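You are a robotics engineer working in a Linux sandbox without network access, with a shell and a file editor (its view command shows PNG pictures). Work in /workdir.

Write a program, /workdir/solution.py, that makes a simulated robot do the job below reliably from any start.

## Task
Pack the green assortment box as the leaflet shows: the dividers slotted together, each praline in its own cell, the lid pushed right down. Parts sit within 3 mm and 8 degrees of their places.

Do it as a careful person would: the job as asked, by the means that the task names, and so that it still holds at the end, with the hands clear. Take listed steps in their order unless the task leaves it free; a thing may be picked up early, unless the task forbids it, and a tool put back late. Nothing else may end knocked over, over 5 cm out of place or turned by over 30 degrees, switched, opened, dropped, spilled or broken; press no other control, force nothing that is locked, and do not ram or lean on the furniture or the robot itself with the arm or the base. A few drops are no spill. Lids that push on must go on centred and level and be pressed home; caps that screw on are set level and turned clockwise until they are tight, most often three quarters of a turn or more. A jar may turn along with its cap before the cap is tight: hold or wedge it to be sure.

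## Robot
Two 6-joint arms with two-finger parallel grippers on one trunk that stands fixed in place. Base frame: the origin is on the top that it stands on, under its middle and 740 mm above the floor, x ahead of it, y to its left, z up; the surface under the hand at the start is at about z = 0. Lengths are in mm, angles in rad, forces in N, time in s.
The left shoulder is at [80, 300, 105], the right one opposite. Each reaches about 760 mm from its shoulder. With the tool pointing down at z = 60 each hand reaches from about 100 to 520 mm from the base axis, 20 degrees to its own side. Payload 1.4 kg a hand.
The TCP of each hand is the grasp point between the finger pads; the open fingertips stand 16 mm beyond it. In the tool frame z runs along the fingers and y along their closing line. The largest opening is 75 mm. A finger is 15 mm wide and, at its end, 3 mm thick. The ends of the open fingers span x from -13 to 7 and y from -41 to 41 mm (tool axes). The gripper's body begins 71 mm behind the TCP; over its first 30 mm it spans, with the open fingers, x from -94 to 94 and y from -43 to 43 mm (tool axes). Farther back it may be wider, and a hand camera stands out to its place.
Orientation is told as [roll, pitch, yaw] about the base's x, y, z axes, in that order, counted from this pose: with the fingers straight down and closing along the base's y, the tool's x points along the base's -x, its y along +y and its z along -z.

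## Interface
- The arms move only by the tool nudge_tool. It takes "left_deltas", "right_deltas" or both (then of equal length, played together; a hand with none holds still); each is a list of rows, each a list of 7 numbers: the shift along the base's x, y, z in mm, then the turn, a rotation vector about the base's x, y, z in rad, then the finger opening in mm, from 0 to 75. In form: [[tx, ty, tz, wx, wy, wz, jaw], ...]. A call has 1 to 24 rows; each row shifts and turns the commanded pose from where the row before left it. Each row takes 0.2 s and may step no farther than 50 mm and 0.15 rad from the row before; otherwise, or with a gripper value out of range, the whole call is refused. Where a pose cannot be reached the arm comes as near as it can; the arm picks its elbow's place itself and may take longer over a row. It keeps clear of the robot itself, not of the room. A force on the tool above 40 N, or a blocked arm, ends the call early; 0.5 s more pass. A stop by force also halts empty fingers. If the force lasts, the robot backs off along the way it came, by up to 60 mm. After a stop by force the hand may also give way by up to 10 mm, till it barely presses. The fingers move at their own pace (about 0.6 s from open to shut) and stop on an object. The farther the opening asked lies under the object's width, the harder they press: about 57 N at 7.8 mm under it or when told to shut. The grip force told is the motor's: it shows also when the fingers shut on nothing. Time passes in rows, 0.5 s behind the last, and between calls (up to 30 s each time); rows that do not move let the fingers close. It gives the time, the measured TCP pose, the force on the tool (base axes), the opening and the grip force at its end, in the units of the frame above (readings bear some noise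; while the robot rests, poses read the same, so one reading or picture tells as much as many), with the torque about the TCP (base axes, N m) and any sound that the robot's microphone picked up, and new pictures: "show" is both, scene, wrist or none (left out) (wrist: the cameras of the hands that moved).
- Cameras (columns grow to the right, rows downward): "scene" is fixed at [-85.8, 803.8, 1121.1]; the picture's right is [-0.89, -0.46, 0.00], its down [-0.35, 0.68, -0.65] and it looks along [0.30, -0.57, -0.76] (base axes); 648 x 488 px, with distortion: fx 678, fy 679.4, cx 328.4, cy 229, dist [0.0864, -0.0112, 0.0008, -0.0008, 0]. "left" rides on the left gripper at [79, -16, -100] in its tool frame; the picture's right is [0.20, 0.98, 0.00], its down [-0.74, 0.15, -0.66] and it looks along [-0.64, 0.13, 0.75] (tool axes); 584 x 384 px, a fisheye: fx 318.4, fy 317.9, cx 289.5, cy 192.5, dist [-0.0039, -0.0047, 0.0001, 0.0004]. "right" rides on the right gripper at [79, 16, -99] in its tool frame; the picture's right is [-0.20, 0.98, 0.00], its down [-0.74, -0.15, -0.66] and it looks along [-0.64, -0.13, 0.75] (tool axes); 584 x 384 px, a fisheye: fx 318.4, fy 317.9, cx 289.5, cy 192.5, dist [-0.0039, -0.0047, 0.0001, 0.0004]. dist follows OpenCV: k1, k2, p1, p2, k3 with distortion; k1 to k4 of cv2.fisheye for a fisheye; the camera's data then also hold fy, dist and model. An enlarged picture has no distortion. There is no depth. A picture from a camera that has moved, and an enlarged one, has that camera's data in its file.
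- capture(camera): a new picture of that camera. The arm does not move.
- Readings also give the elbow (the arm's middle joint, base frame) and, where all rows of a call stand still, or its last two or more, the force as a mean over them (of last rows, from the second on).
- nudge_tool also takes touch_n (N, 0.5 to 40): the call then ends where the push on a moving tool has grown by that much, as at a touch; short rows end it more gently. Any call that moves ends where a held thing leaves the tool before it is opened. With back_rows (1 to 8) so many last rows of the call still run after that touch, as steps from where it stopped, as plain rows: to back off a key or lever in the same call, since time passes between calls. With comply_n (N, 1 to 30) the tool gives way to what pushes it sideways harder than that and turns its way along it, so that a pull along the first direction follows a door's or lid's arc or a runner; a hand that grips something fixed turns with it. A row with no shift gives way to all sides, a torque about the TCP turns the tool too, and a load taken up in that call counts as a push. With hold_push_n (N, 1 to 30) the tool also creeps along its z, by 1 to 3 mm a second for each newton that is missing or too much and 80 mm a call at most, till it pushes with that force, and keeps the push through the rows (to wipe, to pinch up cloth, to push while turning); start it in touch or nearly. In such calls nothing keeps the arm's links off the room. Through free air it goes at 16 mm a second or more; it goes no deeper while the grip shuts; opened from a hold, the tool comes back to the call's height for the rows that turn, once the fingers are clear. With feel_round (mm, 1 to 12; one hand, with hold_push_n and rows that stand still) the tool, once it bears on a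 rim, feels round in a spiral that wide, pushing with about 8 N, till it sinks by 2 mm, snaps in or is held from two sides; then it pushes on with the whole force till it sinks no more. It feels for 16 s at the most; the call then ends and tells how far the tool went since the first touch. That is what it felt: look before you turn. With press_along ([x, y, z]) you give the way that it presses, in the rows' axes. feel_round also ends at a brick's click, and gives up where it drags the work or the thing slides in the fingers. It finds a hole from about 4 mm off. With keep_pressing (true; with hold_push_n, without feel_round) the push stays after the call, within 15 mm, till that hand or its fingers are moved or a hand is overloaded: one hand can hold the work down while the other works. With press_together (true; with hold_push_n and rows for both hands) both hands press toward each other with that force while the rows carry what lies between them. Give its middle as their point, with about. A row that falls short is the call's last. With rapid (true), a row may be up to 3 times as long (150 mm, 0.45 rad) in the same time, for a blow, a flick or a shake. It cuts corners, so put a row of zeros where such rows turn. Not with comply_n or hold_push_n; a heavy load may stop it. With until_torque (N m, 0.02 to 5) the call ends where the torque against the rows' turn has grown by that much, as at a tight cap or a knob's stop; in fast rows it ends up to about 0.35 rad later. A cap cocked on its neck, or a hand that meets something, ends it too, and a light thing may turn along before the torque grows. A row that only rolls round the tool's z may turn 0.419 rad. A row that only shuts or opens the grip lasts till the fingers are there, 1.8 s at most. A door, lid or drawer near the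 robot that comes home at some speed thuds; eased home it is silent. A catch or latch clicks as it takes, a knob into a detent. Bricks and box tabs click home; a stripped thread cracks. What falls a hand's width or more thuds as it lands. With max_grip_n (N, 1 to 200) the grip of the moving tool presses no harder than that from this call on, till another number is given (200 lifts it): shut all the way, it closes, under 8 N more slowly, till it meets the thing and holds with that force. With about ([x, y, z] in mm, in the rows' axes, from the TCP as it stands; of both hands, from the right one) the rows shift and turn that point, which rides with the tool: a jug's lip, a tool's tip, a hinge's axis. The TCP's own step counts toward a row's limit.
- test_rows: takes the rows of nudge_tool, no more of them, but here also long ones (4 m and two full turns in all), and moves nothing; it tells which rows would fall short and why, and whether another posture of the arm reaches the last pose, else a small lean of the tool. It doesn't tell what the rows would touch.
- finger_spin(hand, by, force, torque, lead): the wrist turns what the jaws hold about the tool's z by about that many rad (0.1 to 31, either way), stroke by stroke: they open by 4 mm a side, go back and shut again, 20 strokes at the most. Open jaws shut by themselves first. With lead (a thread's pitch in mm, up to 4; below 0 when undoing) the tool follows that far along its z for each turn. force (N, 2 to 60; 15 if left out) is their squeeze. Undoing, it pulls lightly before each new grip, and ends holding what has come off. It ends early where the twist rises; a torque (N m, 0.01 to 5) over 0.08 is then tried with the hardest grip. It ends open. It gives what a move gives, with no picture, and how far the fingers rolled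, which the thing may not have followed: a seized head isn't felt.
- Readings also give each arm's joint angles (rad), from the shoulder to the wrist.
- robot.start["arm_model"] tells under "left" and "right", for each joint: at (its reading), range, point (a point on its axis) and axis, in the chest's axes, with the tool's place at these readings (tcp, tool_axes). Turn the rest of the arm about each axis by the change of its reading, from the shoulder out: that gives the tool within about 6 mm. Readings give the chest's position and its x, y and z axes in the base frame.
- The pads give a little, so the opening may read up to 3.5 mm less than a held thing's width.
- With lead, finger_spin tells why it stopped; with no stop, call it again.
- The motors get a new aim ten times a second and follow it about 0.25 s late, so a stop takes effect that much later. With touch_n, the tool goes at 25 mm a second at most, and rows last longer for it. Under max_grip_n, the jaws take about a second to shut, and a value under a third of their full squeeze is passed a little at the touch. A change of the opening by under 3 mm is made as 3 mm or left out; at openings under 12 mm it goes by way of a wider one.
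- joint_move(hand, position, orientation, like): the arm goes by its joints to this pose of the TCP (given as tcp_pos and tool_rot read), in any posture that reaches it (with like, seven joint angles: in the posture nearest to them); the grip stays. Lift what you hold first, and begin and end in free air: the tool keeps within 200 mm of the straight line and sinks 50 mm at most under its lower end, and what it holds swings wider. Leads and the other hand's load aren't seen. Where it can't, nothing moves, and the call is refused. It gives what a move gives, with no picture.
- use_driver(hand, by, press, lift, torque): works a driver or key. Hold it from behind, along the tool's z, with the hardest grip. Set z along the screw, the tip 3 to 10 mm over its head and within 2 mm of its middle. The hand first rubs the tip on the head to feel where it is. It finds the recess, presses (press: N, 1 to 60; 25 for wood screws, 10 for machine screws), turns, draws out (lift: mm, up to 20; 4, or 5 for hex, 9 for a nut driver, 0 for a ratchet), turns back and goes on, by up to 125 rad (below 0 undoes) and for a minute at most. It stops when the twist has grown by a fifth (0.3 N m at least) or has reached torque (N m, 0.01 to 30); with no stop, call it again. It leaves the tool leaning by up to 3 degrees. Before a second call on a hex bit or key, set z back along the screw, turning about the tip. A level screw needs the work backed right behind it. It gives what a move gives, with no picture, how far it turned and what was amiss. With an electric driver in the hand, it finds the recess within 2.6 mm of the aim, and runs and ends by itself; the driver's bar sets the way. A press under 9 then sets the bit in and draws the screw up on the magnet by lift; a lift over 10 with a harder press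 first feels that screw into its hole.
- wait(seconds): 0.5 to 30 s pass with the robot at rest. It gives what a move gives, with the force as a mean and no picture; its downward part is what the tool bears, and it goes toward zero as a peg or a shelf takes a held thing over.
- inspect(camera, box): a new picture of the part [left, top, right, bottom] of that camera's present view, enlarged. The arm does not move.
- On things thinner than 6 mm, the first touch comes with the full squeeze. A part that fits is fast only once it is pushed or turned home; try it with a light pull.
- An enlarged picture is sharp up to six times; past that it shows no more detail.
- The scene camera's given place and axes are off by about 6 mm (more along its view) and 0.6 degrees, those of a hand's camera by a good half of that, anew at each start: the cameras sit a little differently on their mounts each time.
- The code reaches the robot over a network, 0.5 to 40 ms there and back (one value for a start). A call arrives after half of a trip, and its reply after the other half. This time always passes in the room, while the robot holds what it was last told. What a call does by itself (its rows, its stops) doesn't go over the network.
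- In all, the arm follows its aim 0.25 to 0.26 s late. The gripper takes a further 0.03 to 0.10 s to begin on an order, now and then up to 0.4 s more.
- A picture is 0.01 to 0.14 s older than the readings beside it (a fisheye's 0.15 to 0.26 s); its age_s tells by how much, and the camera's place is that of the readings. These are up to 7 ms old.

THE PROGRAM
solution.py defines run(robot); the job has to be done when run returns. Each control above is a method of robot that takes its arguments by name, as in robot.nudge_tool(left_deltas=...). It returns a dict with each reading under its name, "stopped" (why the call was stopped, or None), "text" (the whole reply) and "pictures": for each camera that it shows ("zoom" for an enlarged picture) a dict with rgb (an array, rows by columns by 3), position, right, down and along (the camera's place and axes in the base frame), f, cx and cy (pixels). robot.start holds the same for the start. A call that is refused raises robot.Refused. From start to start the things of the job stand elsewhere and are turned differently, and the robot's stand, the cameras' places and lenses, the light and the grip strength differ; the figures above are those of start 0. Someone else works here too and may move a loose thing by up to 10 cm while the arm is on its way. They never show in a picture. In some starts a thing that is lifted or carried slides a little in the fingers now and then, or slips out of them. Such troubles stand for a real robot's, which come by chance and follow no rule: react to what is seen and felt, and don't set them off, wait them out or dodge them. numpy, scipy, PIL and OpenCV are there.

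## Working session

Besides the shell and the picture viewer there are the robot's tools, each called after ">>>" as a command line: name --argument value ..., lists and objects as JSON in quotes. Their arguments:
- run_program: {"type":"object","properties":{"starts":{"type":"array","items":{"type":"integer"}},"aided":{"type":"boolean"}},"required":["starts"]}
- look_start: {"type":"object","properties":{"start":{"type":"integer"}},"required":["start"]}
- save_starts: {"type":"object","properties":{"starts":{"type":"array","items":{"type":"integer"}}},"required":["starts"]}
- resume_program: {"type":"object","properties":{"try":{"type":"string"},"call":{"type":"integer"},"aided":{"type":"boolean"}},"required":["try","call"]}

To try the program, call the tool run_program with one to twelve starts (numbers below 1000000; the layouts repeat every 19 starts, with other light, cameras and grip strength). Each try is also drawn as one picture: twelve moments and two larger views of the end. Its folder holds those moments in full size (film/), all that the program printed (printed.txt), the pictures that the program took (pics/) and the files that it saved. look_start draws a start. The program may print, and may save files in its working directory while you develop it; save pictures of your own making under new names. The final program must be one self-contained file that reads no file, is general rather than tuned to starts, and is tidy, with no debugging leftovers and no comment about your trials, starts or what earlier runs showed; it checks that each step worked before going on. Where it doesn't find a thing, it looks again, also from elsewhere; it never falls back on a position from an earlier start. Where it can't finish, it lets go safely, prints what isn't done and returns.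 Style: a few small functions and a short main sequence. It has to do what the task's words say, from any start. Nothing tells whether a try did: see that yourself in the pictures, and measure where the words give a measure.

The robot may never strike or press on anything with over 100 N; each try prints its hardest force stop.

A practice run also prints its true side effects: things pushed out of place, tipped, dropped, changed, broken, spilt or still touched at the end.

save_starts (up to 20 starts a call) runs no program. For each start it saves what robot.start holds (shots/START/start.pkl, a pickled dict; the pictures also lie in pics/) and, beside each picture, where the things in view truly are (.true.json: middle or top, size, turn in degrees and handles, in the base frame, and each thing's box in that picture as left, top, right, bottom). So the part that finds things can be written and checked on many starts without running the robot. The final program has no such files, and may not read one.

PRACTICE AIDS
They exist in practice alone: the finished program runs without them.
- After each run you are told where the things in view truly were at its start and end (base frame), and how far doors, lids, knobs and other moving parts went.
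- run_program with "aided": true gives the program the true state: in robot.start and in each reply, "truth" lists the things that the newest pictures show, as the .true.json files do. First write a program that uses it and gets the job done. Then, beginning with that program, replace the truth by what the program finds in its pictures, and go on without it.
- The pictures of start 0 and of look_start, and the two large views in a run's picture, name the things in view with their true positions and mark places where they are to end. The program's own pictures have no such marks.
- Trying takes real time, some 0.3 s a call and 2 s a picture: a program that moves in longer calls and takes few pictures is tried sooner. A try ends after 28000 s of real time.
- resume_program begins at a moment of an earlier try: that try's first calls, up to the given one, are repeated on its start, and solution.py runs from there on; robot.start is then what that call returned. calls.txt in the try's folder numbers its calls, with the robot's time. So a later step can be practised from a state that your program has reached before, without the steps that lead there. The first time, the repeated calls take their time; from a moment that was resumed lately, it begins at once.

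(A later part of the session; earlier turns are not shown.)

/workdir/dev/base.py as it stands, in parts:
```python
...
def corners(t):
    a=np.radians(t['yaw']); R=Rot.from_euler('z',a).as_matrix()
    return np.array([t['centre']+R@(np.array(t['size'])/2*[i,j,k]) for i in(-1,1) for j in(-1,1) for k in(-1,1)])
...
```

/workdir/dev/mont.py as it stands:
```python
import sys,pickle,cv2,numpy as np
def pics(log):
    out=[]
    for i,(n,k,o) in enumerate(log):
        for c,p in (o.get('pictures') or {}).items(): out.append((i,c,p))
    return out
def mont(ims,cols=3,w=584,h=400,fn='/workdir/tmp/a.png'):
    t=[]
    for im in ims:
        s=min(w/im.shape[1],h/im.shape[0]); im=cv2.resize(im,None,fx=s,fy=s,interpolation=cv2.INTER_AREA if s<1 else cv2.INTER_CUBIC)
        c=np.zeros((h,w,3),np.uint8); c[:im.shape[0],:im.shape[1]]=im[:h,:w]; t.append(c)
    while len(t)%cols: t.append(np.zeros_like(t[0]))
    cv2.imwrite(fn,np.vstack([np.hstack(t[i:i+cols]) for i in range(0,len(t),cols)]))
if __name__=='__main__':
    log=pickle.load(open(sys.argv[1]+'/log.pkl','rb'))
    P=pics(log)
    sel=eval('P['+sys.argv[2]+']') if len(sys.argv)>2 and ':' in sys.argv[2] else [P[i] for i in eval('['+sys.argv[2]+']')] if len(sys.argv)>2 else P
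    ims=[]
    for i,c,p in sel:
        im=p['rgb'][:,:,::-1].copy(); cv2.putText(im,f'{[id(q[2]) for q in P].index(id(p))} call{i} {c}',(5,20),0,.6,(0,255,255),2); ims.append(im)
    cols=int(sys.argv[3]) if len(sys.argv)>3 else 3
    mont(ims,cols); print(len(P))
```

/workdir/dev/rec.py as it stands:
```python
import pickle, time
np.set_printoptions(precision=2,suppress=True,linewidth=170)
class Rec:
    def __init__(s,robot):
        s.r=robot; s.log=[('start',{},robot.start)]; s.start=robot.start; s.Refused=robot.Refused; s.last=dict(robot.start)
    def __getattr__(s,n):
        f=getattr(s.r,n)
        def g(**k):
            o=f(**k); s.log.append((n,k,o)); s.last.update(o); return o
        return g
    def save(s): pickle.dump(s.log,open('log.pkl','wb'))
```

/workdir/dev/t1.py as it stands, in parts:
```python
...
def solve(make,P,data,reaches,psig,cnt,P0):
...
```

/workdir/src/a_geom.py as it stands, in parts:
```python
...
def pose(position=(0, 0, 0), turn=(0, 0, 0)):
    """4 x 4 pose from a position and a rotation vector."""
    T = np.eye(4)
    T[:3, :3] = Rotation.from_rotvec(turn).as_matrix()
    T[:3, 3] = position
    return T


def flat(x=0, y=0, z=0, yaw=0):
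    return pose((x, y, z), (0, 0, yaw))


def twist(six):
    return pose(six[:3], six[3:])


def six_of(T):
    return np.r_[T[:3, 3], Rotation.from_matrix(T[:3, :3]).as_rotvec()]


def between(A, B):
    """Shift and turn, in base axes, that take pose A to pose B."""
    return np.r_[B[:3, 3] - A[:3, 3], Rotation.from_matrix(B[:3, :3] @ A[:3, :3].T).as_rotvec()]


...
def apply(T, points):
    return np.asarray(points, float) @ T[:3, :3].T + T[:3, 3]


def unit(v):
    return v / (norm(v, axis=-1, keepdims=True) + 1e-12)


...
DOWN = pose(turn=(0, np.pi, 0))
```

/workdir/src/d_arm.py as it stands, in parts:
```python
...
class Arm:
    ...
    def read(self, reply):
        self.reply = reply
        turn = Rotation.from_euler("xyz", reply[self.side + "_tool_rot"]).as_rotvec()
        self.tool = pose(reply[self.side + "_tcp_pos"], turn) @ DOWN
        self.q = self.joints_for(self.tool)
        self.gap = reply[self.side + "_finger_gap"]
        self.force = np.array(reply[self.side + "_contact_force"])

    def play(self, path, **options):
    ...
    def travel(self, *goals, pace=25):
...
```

View /workdir/tmp/a.png

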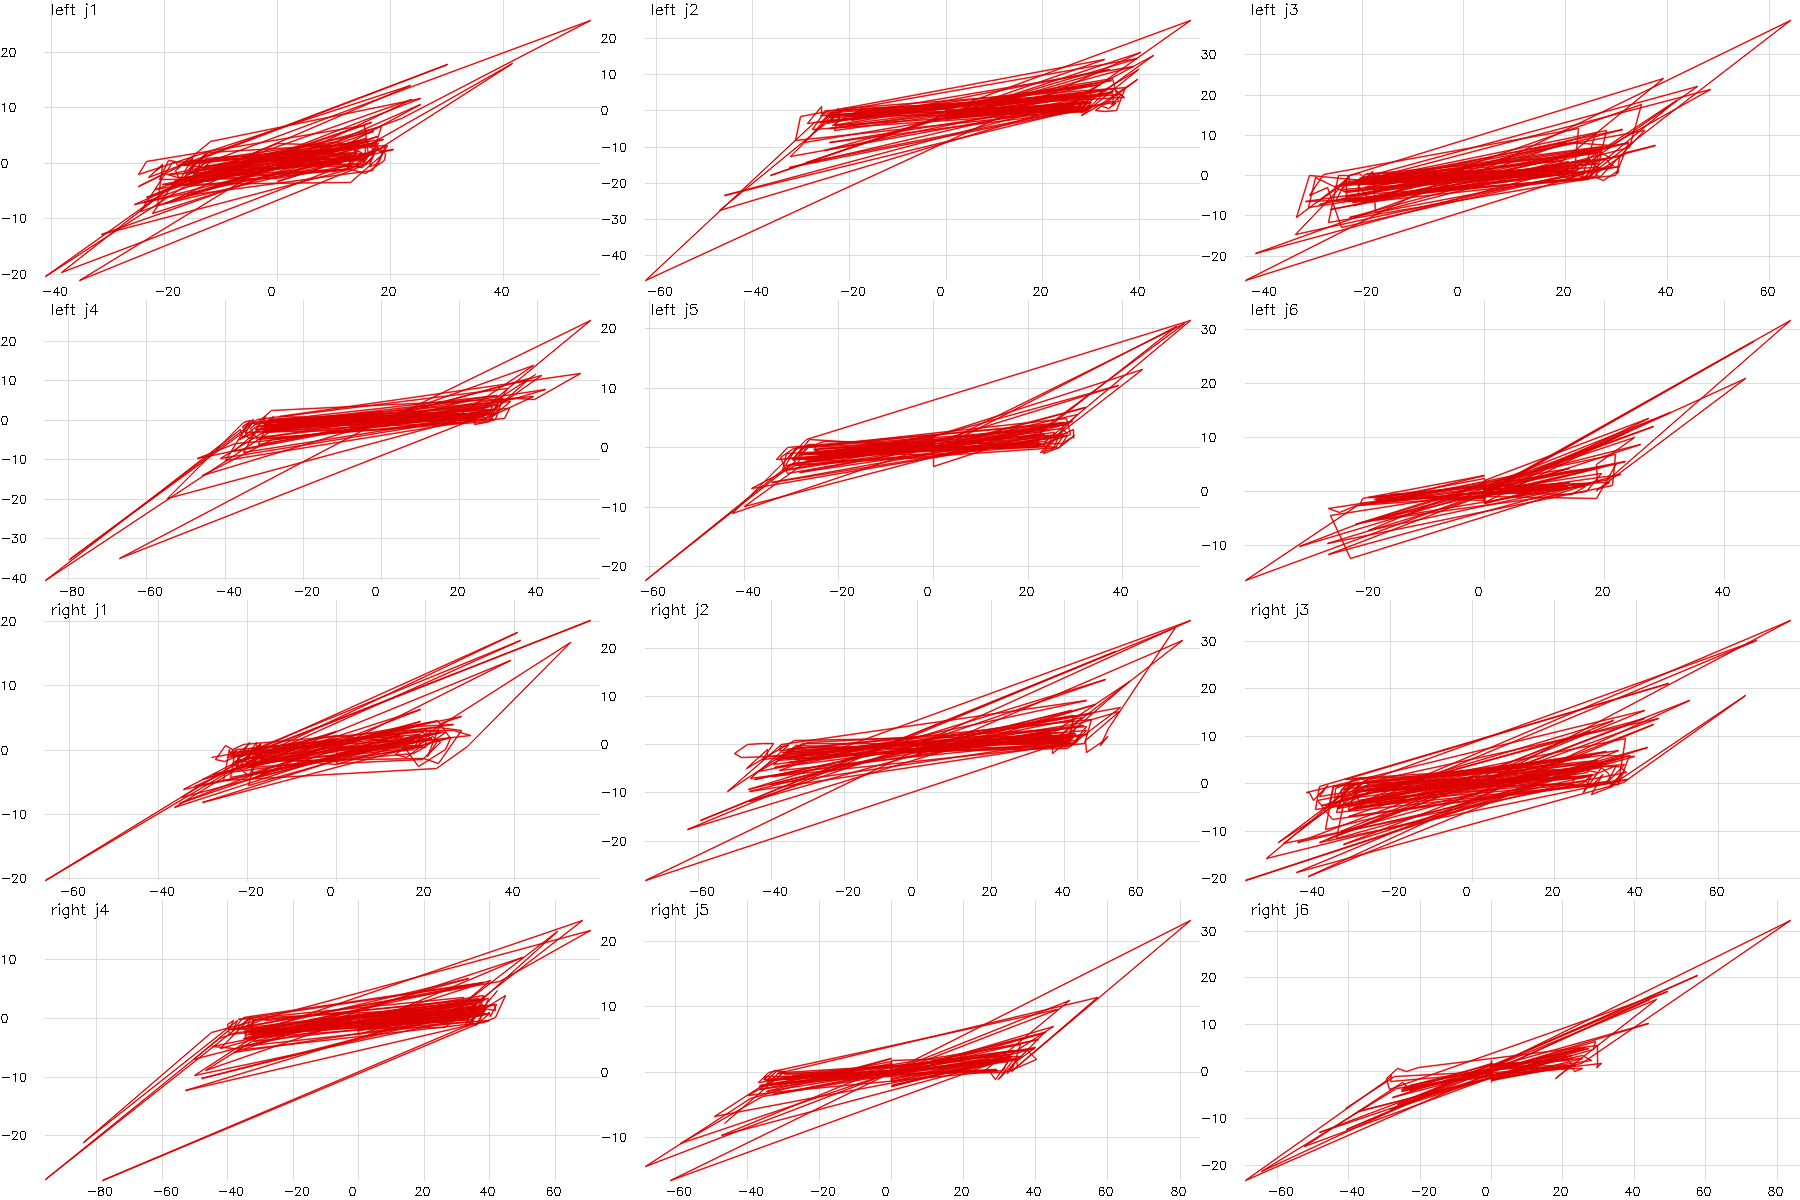

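```bash
cd /workdir; cat > src/b_cam.py <<'E'


# ---------------------------------------------------------------- cameras

class View:
    """A picture with the place and the lens of its camera."""

    def __init__(self, picture):
        self.rgb = picture["rgb"]
        axes = np.array([picture["right"], picture["down"], picture["along"]]).T
        self.pose = pose(picture["position"], Rotation.from_matrix(axes).as_rotvec())
        self.focal = np.array([picture["f"], picture.get("fy", picture["f"])])
        self.centre = np.array([picture["cx"], picture["cy"]])
        self.model, self.dist = picture.get("model"), picture.get("dist")
        self.size = np.array(self.rgb.shape[1::-1])

    @property
    def eye(self):
        return self.pose[:3, 3]

    def project(self, X):
        k = self.dist
        if self.model == "fisheye":
            r = np.hypot(X[..., :1], X[..., 1:2]) + 1e-9
            angle = np.arctan2(r, X[..., 2:])
            xy = X[..., :2] / r * angle * np.polyval([*k[::-1], 1], angle ** 2)
        else:
            xy = X[..., :2] / np.maximum(X[..., 2:], 1)
            if k is not None:
                xy = xy * np.polyval([k[1], k[0], 1], (xy ** 2).sum(-1, keepdims=True))
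        return xy * self.focal + self.centre

    def pixels(self, points):
        return self.project((np.asarray(points, float) - self.eye) @ self.pose[:3, :3])

    def rays(self, pixels):
        xy = want = (np.asarray(pixels, float) - self.centre) / self.focal
        for _ in range(6):
            r = norm(xy, axis=-1, keepdims=True) + 1e-9
            ray = np.concatenate([xy, r / np.tan(r) if self.model == "fisheye" else r / r], -1)
            xy = xy + want - (self.project(ray * 100) - self.centre) / self.focal
        return unit(ray) @ self.pose[:3, :3].T

    def on_level(self, pixels, z):
        ray = self.rays(pixels)
        return self.eye + ray * (z - self.eye[2]) / np.minimum(ray[..., 2:], -1e-3)
E
sed -i 's/^SAG = .*/SAG = np.array([0, 2, 0, 0, 0, 0]) * 1e-3/; /self.trace.append/d' src/d_arm.py
cat src/a_geom.py src/b_cam.py src/d_arm.py dev/rec.py > solution.py; cat >> solution.py <<'E'
def zoom(r,side,X,rad):
    v=View(r.capture(camera=side)['pictures'][side])
    uv=v.pixels(X); m=rad/norm(X-v.eye)*320
    box=[int(max(0,uv[0]-m)),int(max(0,uv[1]-m)),int(min(584,uv[0]+m)),int(min(384,uv[1]+m))]
    r.inspect(camera=side,box=box)
def aim(X,az,tilt,dist,ang=22):
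    R=flat(yaw=az)@pose(turn=(0,-np.radians(tilt),0))@DOWN
    d=R[:3,:3]@[-np.sin(np.radians(ang)),0,np.cos(np.radians(ang))]
    return pose(X-d*dist-R[:3,:3]@[79,0,-100])@R
def run(robot):
    r=Rec(robot); L=Arm(r,'left'); R=Arm(r,'right'); T={t['name']:t for t in robot.start['truth']}
    for g in (75,55,35,20,8,0):
        L.jaw=R.jaw=g; L.play([L.q]*4); R.play([R.q]*4)
        r.inspect(camera='left',box=[190,90,410,230]); r.capture(camera='left')
        r.inspect(camera='right',box=[180,90,400,230]); r.capture(camera='right')
    L.jaw=R.jaw=75
    X=np.array([290,20,105.]); az=np.arctan2(320,230)
    R.travel(aim(X,az,58,260))
    for yaw,g in ((az-np.pi,30),(az-np.pi,0),(az-np.pi/2,30),(az-np.pi/4,30)):
        L.jaw=g
        L.travel(flat(*X,yaw)@DOWN); zoom(r,'right',X+[0,0,15],60)
    L.jaw=75
    L.travel(flat(300,250,130)@DOWN)
    X=np.array(T['assortment box']['centre']); a=np.radians(T['assortment box']['yaw']); u=np.array([np.cos(a),np.sin(a),0])
    for s in (1,-1):
        R.travel(aim(X+s*u*54+[0,0,5],az,25,165,18)); zoom(r,'right',X+s*u*54,35)
    R.travel(flat(300,-250,130)@DOWN)
    for t in robot.start['truth']:
        if 'divider' in t['name'] and 'rack' not in t['name'] and t['centre'][0]>230:
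            X=np.array(t['centre']); L.travel(aim(X,np.radians(t['yaw']+90),25,195,20)); zoom(r,'left',X,70)
    X=np.array(T['assortment box lid']['centre'])+[0,0,10]
    for az,tilt in ((0,40),(-1.2,35)):
        L.travel(flat(300,250,150)@DOWN,aim(X,az,tilt,220,20)); zoom(r,'left',X,80)
    r.save()
E
```

```text
(no output)
```

>>> run_program --starts '[3]' --aided true

```text
start 3: the program ran to its end; ended at 57 s after 69 calls; force stops 0; side effects: none; picture: runs/013_start3/film.png
truly, at the start (base frame, mm): assortment box middle [278.0, -2.0, 11.0], turned -70.0 degrees; long divider middle [283.0, 239.0, 14.0], turned -73.0 degrees; short divider middle [206.0, 217.0, 14.0], turned -73.0 degrees; short divider middle [245.0, 228.0, 14.0], turned -73.0 degrees; dark praline middle [333.0, -239.0, 16.0], turned -68.0 degrees; white praline middle [273.0, -173.0, 16.0], turned -136.0 degrees; raspberry praline middle [327.0, -299.0, 16.0], turned -51.0 degrees; pistachio praline middle [261.0, -293.0, 16.0], turned -102.0 degrees; orange praline middle [339.0, -180.0, 16.0], turned -85.0 degrees; violet praline middle [268.0, -233.0, 16.0], turned -119.0 degrees; assortment box lid middle [342.0, 257.0, 35.0], turned -73.0 degrees; praline tray middle [300.0, -236.0, 4.0], turned -96.0 degrees; divider rack middle [278.0, 238.0, 5.0], turned -73.0 degrees; leaflet middle [524.0, -21.0, 133.0], turned -90.0 degrees; roof rack middle [141.0, -270.0, -182.0], turned -90.0 degrees
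truly, at the end (base frame, mm): assortment box middle [278.0, -2.0, 11.0], turned -70.0 degrees; long divider middle [283.0, 239.0, 14.0], turned -73.0 degrees; short divider middle [206.0, 217.0, 14.0], turned -73.0 degrees; short divider middle [245.0, 228.0, 14.0], turned -73.0 degrees; dark praline middle [333.0, -239.0, 16.0], turned -68.0 degrees; white praline middle [273.0, -173.0, 16.0], turned -136.0 degrees; raspberry praline middle [327.0, -299.0, 16.0], turned -51.0 degrees; pistachio praline middle [261.0, -293.0, 16.0], turned -102.0 degrees; orange praline middle [339.0, -180.0, 16.0], turned -85.0 degrees; violet praline middle [268.0, -233.0, 16.0], turned -119.0 degrees; assortment box lid middle [342.0, 257.0, 35.0], turned -73.0 degrees; praline tray middle [300.0, -236.0, 4.0], turned -96.0 degrees; divider rack middle [278.0, 238.0, 5.0], turned -73.0 degrees; leaflet middle [524.0, -21.0, 133.0], turned -90.0 degrees; roof rack middle [141.0, -270.0, -182.0], turned -90.0 degrees
```

```bash
cd /workdir; cat > dev/m.py <<'E'
import sys,pickle,cv2,numpy as np
sys.path.insert(0,'/workdir/dev')
from mont import mont,pics
log=pickle.load(open(sys.argv[1]+'/log.pkl','rb')); P=pics(log)
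idx=eval('np.r_['+sys.argv[2]+']'); cols=int(sys.argv[3]); w=int(sys.argv[4]) if len(sys.argv)>4 else 500; gam=float(sys.argv[5]) if len(sys.argv)>5 else 1
ims=[]
for j in idx:
    i,c,p=P[j]; im=(255*(p['rgb'][:,:,::-1]/255.)**gam).astype(np.uint8); cv2.putText(im,f'{j} c{i}',(5,20),0,.6,(0,255,255),2); ims.append(im)
mont(ims,cols,w,w); print(len(P))
E
python3 dev/m.py runs/013_start3 "28:47:2" 4 500 0.7
```

```text
47
```

View /workdir/tmp/a.png

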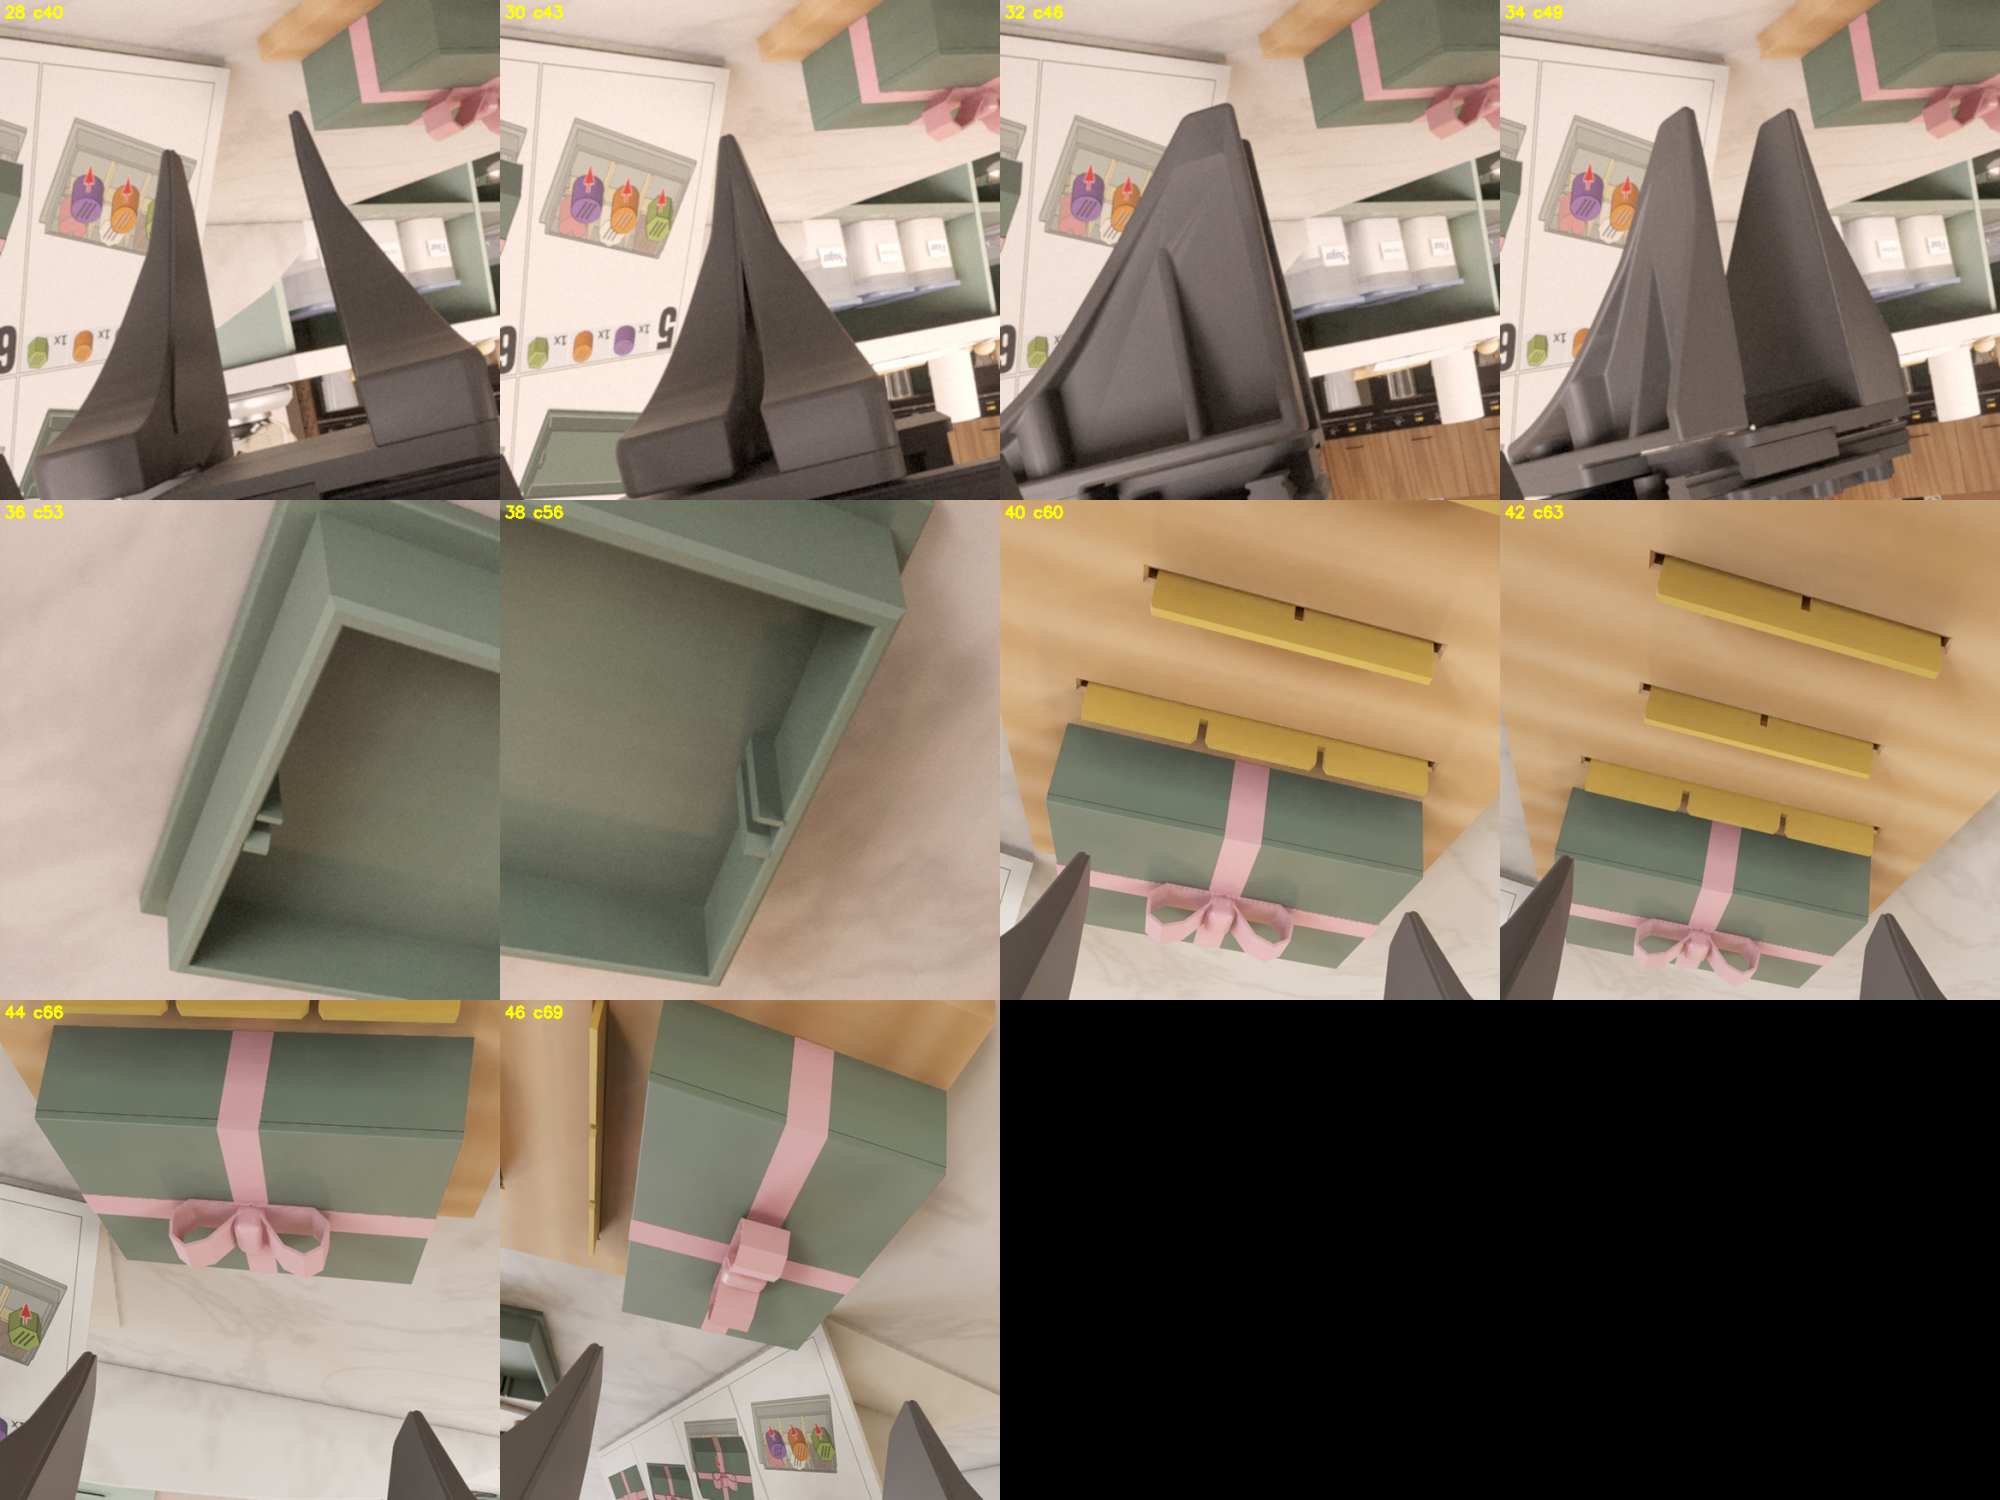

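```bash
cd /workdir; python3 - <<'E'
import sys,pickle,cv2
sys.path.insert(0,'dev')
from mont import mont
ims=[]
for s in range(20):
    p=pickle.load(open(f'shots/{s}/start.pkl','rb'))['pictures']
    ims+=[p['left']['rgb'][:220,100:480,::-1],p['right']['rgb'][:220,100:480,::-1]]
mont(ims,8,250,146)
E
```

```text
(no output)
```

View /workdir/tmp/a.png

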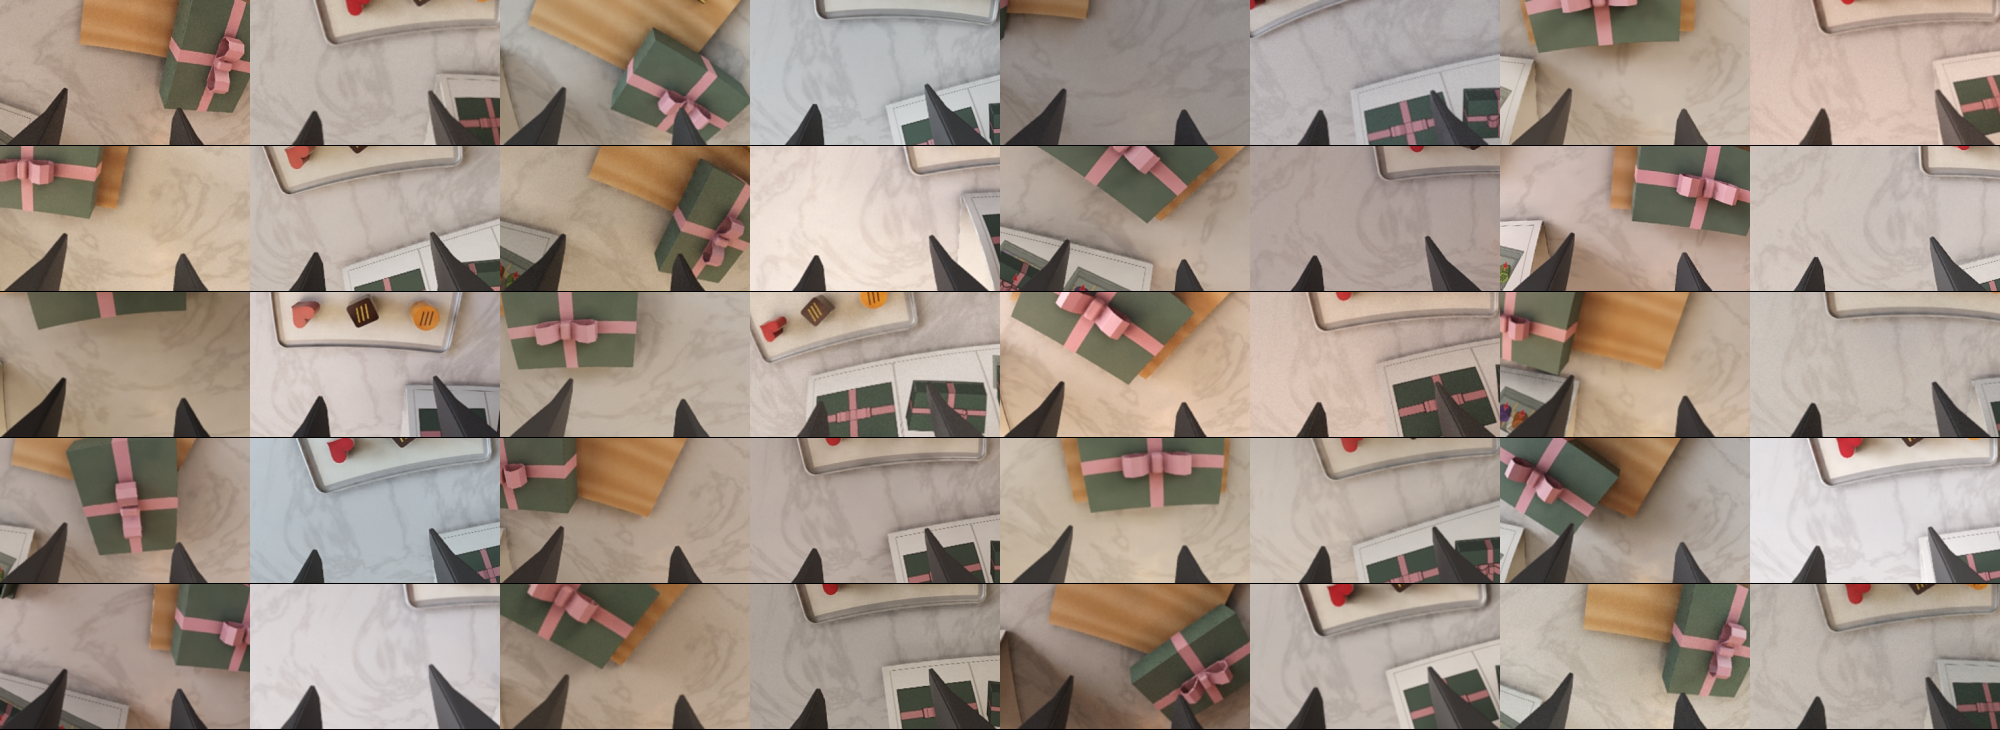

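```bash
cd /workdir; python3 - <<'E'
s=open('src/b_cam.py').read()
s=s.replace('''        self.size = np.array(self.rgb.shape[1::-1])
''','''        self.size = np.array(self.rgb.shape[1::-1])
        self.soft = cv2.GaussianBlur(self.rgb.astype(np.float32) / 255, (0, 0), 0.7)
        self.screens = []
''')
s+='''

def sample(image, pixels):
    grid = pixels.reshape(-1, pixels.shape[-2], 2).astype(np.float32)
    out = cv2.remap(image, grid[..., 0], grid[..., 1], cv2.INTER_LINEAR, borderMode=cv2.BORDER_REPLICATE)
    return out.reshape(pixels.shape[:-1] + image.shape[2:])
'''
open('src/b_cam.py','w').write(s)
E
cat > src/c_fit.py <<'E'


# ---------------------------------------------------------------- fitting shapes to pictures

class Shape:
    """Convex solids and the edges that show on them, sampled at short steps."""

    def __init__(self, solids, edges=(), step=2.0, paint=None, counts=None):
        self.paint = paint
        self.corners = np.vstack(solids)
        self.planes = [np.unique(ConvexHull(solid).equations.round(5), axis=0) for solid in solids]
        edges = np.array(edges, float).reshape(-1, 2, 3)
        self.counts = np.maximum(1, norm(edges[:, 1] - edges[:, 0], axis=1) / step).astype(int) if counts is None else counts
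        self.edge = np.repeat(np.arange(len(edges)), self.counts)
        share = np.concatenate([(np.arange(n) + 0.5) / n for n in self.counts] + [[]])[:, None]
        first, last = edges[self.edge].transpose(1, 0, 2)
        self.points, self.tangents = first + share * (last - first), unit(last - first)

    def hides(self, eye, points, margin=-0.08):
        hidden = np.zeros(len(points), bool)
        for planes in self.planes:
            near = planes[:, :3] @ eye + planes[:, 3] - margin
            far = points @ planes[:, :3].T + planes[:, 3] - margin
            share = near / (near - far + 1e-12)
            enter = np.where(near > 0, np.where(far < 0, share, 2), 0).max(1)
            leave = np.where((near <= 0) & (far > 0), share, 1).min(1)
            hidden |= enter < leave
        return hidden


def in_sight(view, points):
    pixels = view.pixels(points)
    free = (pixels > 3).all(1) & (pixels < view.size - 4).all(1)
    for shape, T, margin in view.screens:
        free &= ~shape.hides(apply(inv(T), view.eye), apply(inv(T), points), margin)
    return free


def contour(shape, T, view):
    """The edge samples in sight, a direction across each (outward on the outline), and which are outline."""
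    eye = apply(inv(T), view.eye)
    seen = np.flatnonzero(in_sight(view, apply(T, shape.points)) & ~shape.hides(eye, shape.points))
    points = shape.points[seen]
    across = unit(np.cross(shape.tangents[seen], points - eye))
    ahead, behind = (shape.hides(eye, eye + 3 * (points + d * across - eye)) for d in (0.35, -0.35))
    return seen, np.where(ahead[:, None], -across, across), ahead != behind


def along_edges(values, edge, span=2):
    total, count = values.copy(), np.ones(len(values))
    for k in range(1, span + 1):
        same = edge[k:] == edge[:-k]
        total[k:][same] += values[:-k][same]
        total[:-k][same] += values[k:][same]
        count[k:] += same
        count[:-k] += same
    return total / count[:, None, None]


def edge_clues(shape, T, view, reach):
    """For each edge sample: how it moves with the pose, and offsets (mm) and weights of picture edges near it."""
    seen, across, outline = contour(shape, T, view)
    if len(seen) < 3:
        return np.zeros((0, 6)), np.zeros((0, 4)), np.zeros((0, 4))
    points = shape.points[seen]
    pixels = view.pixels(apply(T, points))
    shifts = np.stack([view.pixels(apply(T, points + 0.1 * d)) - pixels for d in np.eye(3)], -1) / 0.1
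    normals = unit(np.einsum("nij,nj->ni", shifts, shape.tangents[seen]))[:, ::-1] * [1, -1]
    gradient = np.einsum("ni,nij->nj", normals, shifts)
    scale = (gradient * across).sum(1, keepdims=True)
    normals, gradient, scale = normals * np.sign(scale), gradient / scale, abs(scale)
    half = int(2 * reach * scale.max()) + 4
    steps = np.arange(-half, half + 1)
    profile = sample(view.soft, pixels[:, None] + normals[:, None] * steps[:, None])
    slope = norm(along_edges(np.gradient(profile, axis=1), shape.edge[seen]), axis=2)
    before, here, after = slope[:, :-2], slope[:, 1:-1], slope[:, 2:]
    offsets = (steps[1:-1] + 0.5 * (before - after) / np.minimum(before - 2 * here + after, -1e-9)) / scale
    weights = (here >= before) * (here > after) * here ** 2 / (here ** 2 + (2 * np.percentile(slope, 30) + 0.008) ** 2)
    if shape.paint:
        inside, outside = (shape.paint(view, sample(view.soft, pixels[:, None] + normals[:, None] * (
            steps[1:-1] + way * (1 + 0.4 * scale))[..., None])) for way in (-1, 1))
        weights = weights * (0.15 + 0.85 * np.where(outline[:, None], inside * (1 - 0.7 * outside), np.minimum(inside, outside)))
    best = np.argsort(-weights * np.exp(-0.5 * (offsets / (1.5 * reach)) ** 2), axis=1)[:, :4]
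    offsets, weights = (np.take_along_axis(a, best, 1) for a in (offsets, weights))
    return np.hstack([gradient, np.cross(points, gradient)]), np.clip(offsets, -99, 99), weights


def fit(shape, guess, views, doubt=(8, 8, 8, .06, .06, .08), reaches=(5, 2, 1, .6)):
    """Pose near the guess at which the shape's edges lie on the pictures' edges, and the share that does."""
    T, stiff, random = guess, np.diag(np.power(doubt, -2.0)), np.random.default_rng(0)
    for reach in reaches:
        J, offsets, weights = map(np.vstack, zip(*(edge_clues(shape, T, view, reach) for view in views)))
        if len(J) < 8:
            return T, 0.0
        prior = -six_of(inv(guess) @ T)
        spread = inv(J.T @ J / len(J) / reach ** 2 * 8 + stiff)
        x = random.multivariate_normal(np.zeros(6), spread, 48 if reach > 1.5 else 8)
        x[0] = 0
        for width in np.geomspace(0.35, 0.12, 8) * reach + 0.05:
            like = weights * np.exp(-0.5 * ((offsets - (x @ J.T)[..., None]) / width) ** 2)
            share = like / (like.sum(2, keepdims=True) + 0.3) * 0.2 / width ** 2
            x = np.linalg.solve((J.T * share.sum(2)[:, None]) @ J + stiff,
                                ((share * offsets).sum(2) @ J + stiff @ prior)[..., None])[..., 0]
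        score = 0.2 * np.log(like.sum(2) + 0.3).sum(1) - 0.5 * ((x - prior) ** 2 @ np.diag(stiff))
        T = T @ twist(x[score.argmax()])
    near = abs(offsets - (J @ x[score.argmax()])[:, None]) < 0.3
    return T, float((weights * near).max(1).mean())
E
cat > src/c_shapes.py <<'E'


# ---------------------------------------------------------------- the parts

def ring(half_x, half_y, z):
    return np.array([[half_x, half_y, z], [-half_x, half_y, z], [-half_x, -half_y, z], [half_x, -half_y, z]])


def sides(corners):
    return [(corners[k - 1], corners[k]) for k in range(len(corners))]


def box_shape():
    rings = [ring(63.5, 44.46, 0), ring(63.5, 44.46, 4.15), ring(59.15, 40.15, 4.15), ring(59.15, 40.15, 20.15),
             ring(58.15, 39.15, 21.15), ring(56.73, 37.63, 21.15), ring(56.13, 37.03, 20.55), ring(56.13, 37.03, 4.2)]
    walls = [np.vstack([r[[k - 1, k]] for r in rings[2:]]) for k in range(4)]
    uprights = [edge for k in (0, 2, 6) for edge in zip(rings[k], rings[k + 1])]
    return Shape([np.vstack(rings[:2])] + walls, sum(map(sides, rings), uprights))


def finger_screen(gap):
    levels = [(17, -7, 5, 3), (-6, -9, 12, 6), (-30, -12, 26, 14), (-52, -14, 45, 28), (-75, -14, 45, 28)]
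    return Shape([np.array([(x, way * (gap / 2 + y), z) for z, x0, x1, thick in levels[k:k + 2]
                            for x in (x0, x1) for y in (0, thick)]) for k in range(4) for way in (1, -1)])
E
cat > dev/lib.py <<'E'
import sys,pickle,time,glob
sys.path.insert(0,'/workdir/dev')
for _f in ('a_geom','b_cam','c_fit','c_shapes','d_arm'): exec(compile(open(f'/workdir/src/{_f}.py').read(),_f,'exec'))
from mont import mont
np.set_printoptions(precision=2,suppress=True,linewidth=170)
def tool_of(o,side): return pose(o[side+'_tcp_pos'],Rotation.from_euler('xyz',o[side+'_tool_rot']).as_rotvec())@DOWN
def views(run):
    log=pickle.load(open(glob.glob(f'/workdir/runs/{run}*/log.pkl')[0],'rb')) if isinstance(run,str) else run
    last={}; out=[]
    for n,k,o in log:
        last.update({a:b for a,b in o.items() if a!='pictures'})
        for c,p in (o.get('pictures') or {}).items():
            v=View(p); v.name=k.get('camera') if c=='zoom' else c; v.zoom=c=='zoom'; v.read=dict(last); out.append(v)
            v.truth={t['name']:t for t in log[0][2].get('truth',[])}
            if v.name!='scene':
                v.tool=tool_of(last,v.name); v.gap=last[v.name+'_finger_gap']; v.screens=[(finger_screen(v.gap),v.tool,2)]
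    return out
def bgr(v,s=1,gamma=1): return cv2.resize((255*(v.rgb[:,:,::-1]/255.)**gamma).astype(np.uint8),None,fx=s,fy=s,interpolation=cv2.INTER_CUBIC)
def draw(im,shape,T,v,s=1,col=None):
    k,a,o=contour(shape,T,v)
    for p,q in zip(v.pixels(apply(T,shape.points[k])),o): cv2.circle(im,tuple(np.round(((p+.5)*s-.5)*16).astype(int)),14,col or ((0,0,255) if q else (255,255,0)),-1,cv2.LINE_AA,4)
    return im
def deg6(x): return np.r_[x[:3],np.degrees(x[3:])]
def tpose(t,z=None): return flat(*t['centre'][:2],t['foot_top_z'][0] if z is None else z,np.radians(t['yaw']))
E
cat > dev/t6.py <<'E'
from lib import *
V=views('011'); S=box_shape(); T0=flat(239,-3,0,np.radians(-72)); rng=np.random.default_rng(0)
for side in ('left','right'):
    Z=[v for v in V if v.name==side and v.zoom]
    best=max((fit(S,T0@flat(x,y,z),[Z[0]]) for x in(-12,0,12) for y in(-12,0,12) for z in (-8,8)),key=lambda a:a[1]); print(side,deg6(between(T0,best[0])),best[1])
    T=best[0]; t0=time.time(); res=[]
    for v in Z[::3]:
        T,q=fit(S,T,[v]); r=[q]
        for a in (2,3,4,6):
            T2,q2=fit(S,T@twist(rng.normal(size=6)*a*[1,1,1,.008,.008,.01] if 0 else rng.normal(size=6)*a*np.array([1,1,1,.008,.008,.01])),[v]); r+=[norm(between(T,T2)[:3]),q2]
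        res.append(r)
    res=np.array(res); print((time.time()-t0)/len(res)/5,'s/fit; q',res[:,0].min(),res[:,0].max(),'ok',(res[:,1::2]<.3).mean(0),'bad q',np.sort(res[:,2::2][res[:,1::2]>.5])[-5:], 'med',np.median(res[:,1::2]))
E
cd dev; python3 t6.py
```

```text
left [ -2.28 -12.81  -1.49  -1.71  -1.6   -2.86] 0.6046658283779723
0.13362842117037094 s/fit; q 0.5958571495659478 0.6216215020665901 ok [1.   0.96 0.89 0.46] bad q [0.41 0.43 0.44 0.44 0.44] med 0.002332494797902382
right [-7.24 -1.38  9.94  0.93  0.9  -3.77] 0.599983964132135
0.13891249213899887 s/fit; q 0.5641558298945838 0.6110178749542918 ok [1.   1.   0.93 0.54] bad q [0.4  0.41 0.41 0.44 0.49] med 0.0014179877611974374
```

```bash
cd /workdir/dev; cat > t7.py <<'E'
from lib import *
V=views('013')
def wire(im,pts,v,s=1,col=(0,0,255)):
    h=cv2.convexHull((v.pixels(pts)*s*16).astype(np.int32)); cv2.polylines(im,[h],True,col,1,cv2.LINE_AA,4)
ims=[]
for i in (3,4,6,11,12,14,19,20,22):
    v=V[i]; im=bgr(v,1,.6); c=finger_screen(v.gap).corners.reshape(-1,8,3)
    for k in c: wire(im,apply(v.tool,k),v)
    ims.append(im); print(v.gap,v.rgb.shape,apply(inv(v.tool),v.eye))
mont(ims,3,584,500)
E
python3 t7.py
```

```text
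75.0 (584, 584, 3) [ 79.67 -17.09 -99.6 ]
75.0 (384, 584, 3) [ 79.67 -17.09 -99.6 ]
75.0 (384, 584, 3) [ 79.76  16.75 -98.53]
35.0 (584, 584, 3) [ 79.68 -17.19 -99.5 ]
35.0 (384, 584, 3) [ 79.68 -17.19 -99.5 ]
35.0 (384, 584, 3) [ 79.83  16.92 -98.63]
8.0 (584, 584, 3) [ 79.68 -17.19 -99.5 ]
8.0 (384, 584, 3) [ 79.68 -17.19 -99.5 ]
8.0 (384, 584, 3) [ 79.93  16.82 -98.63]
```

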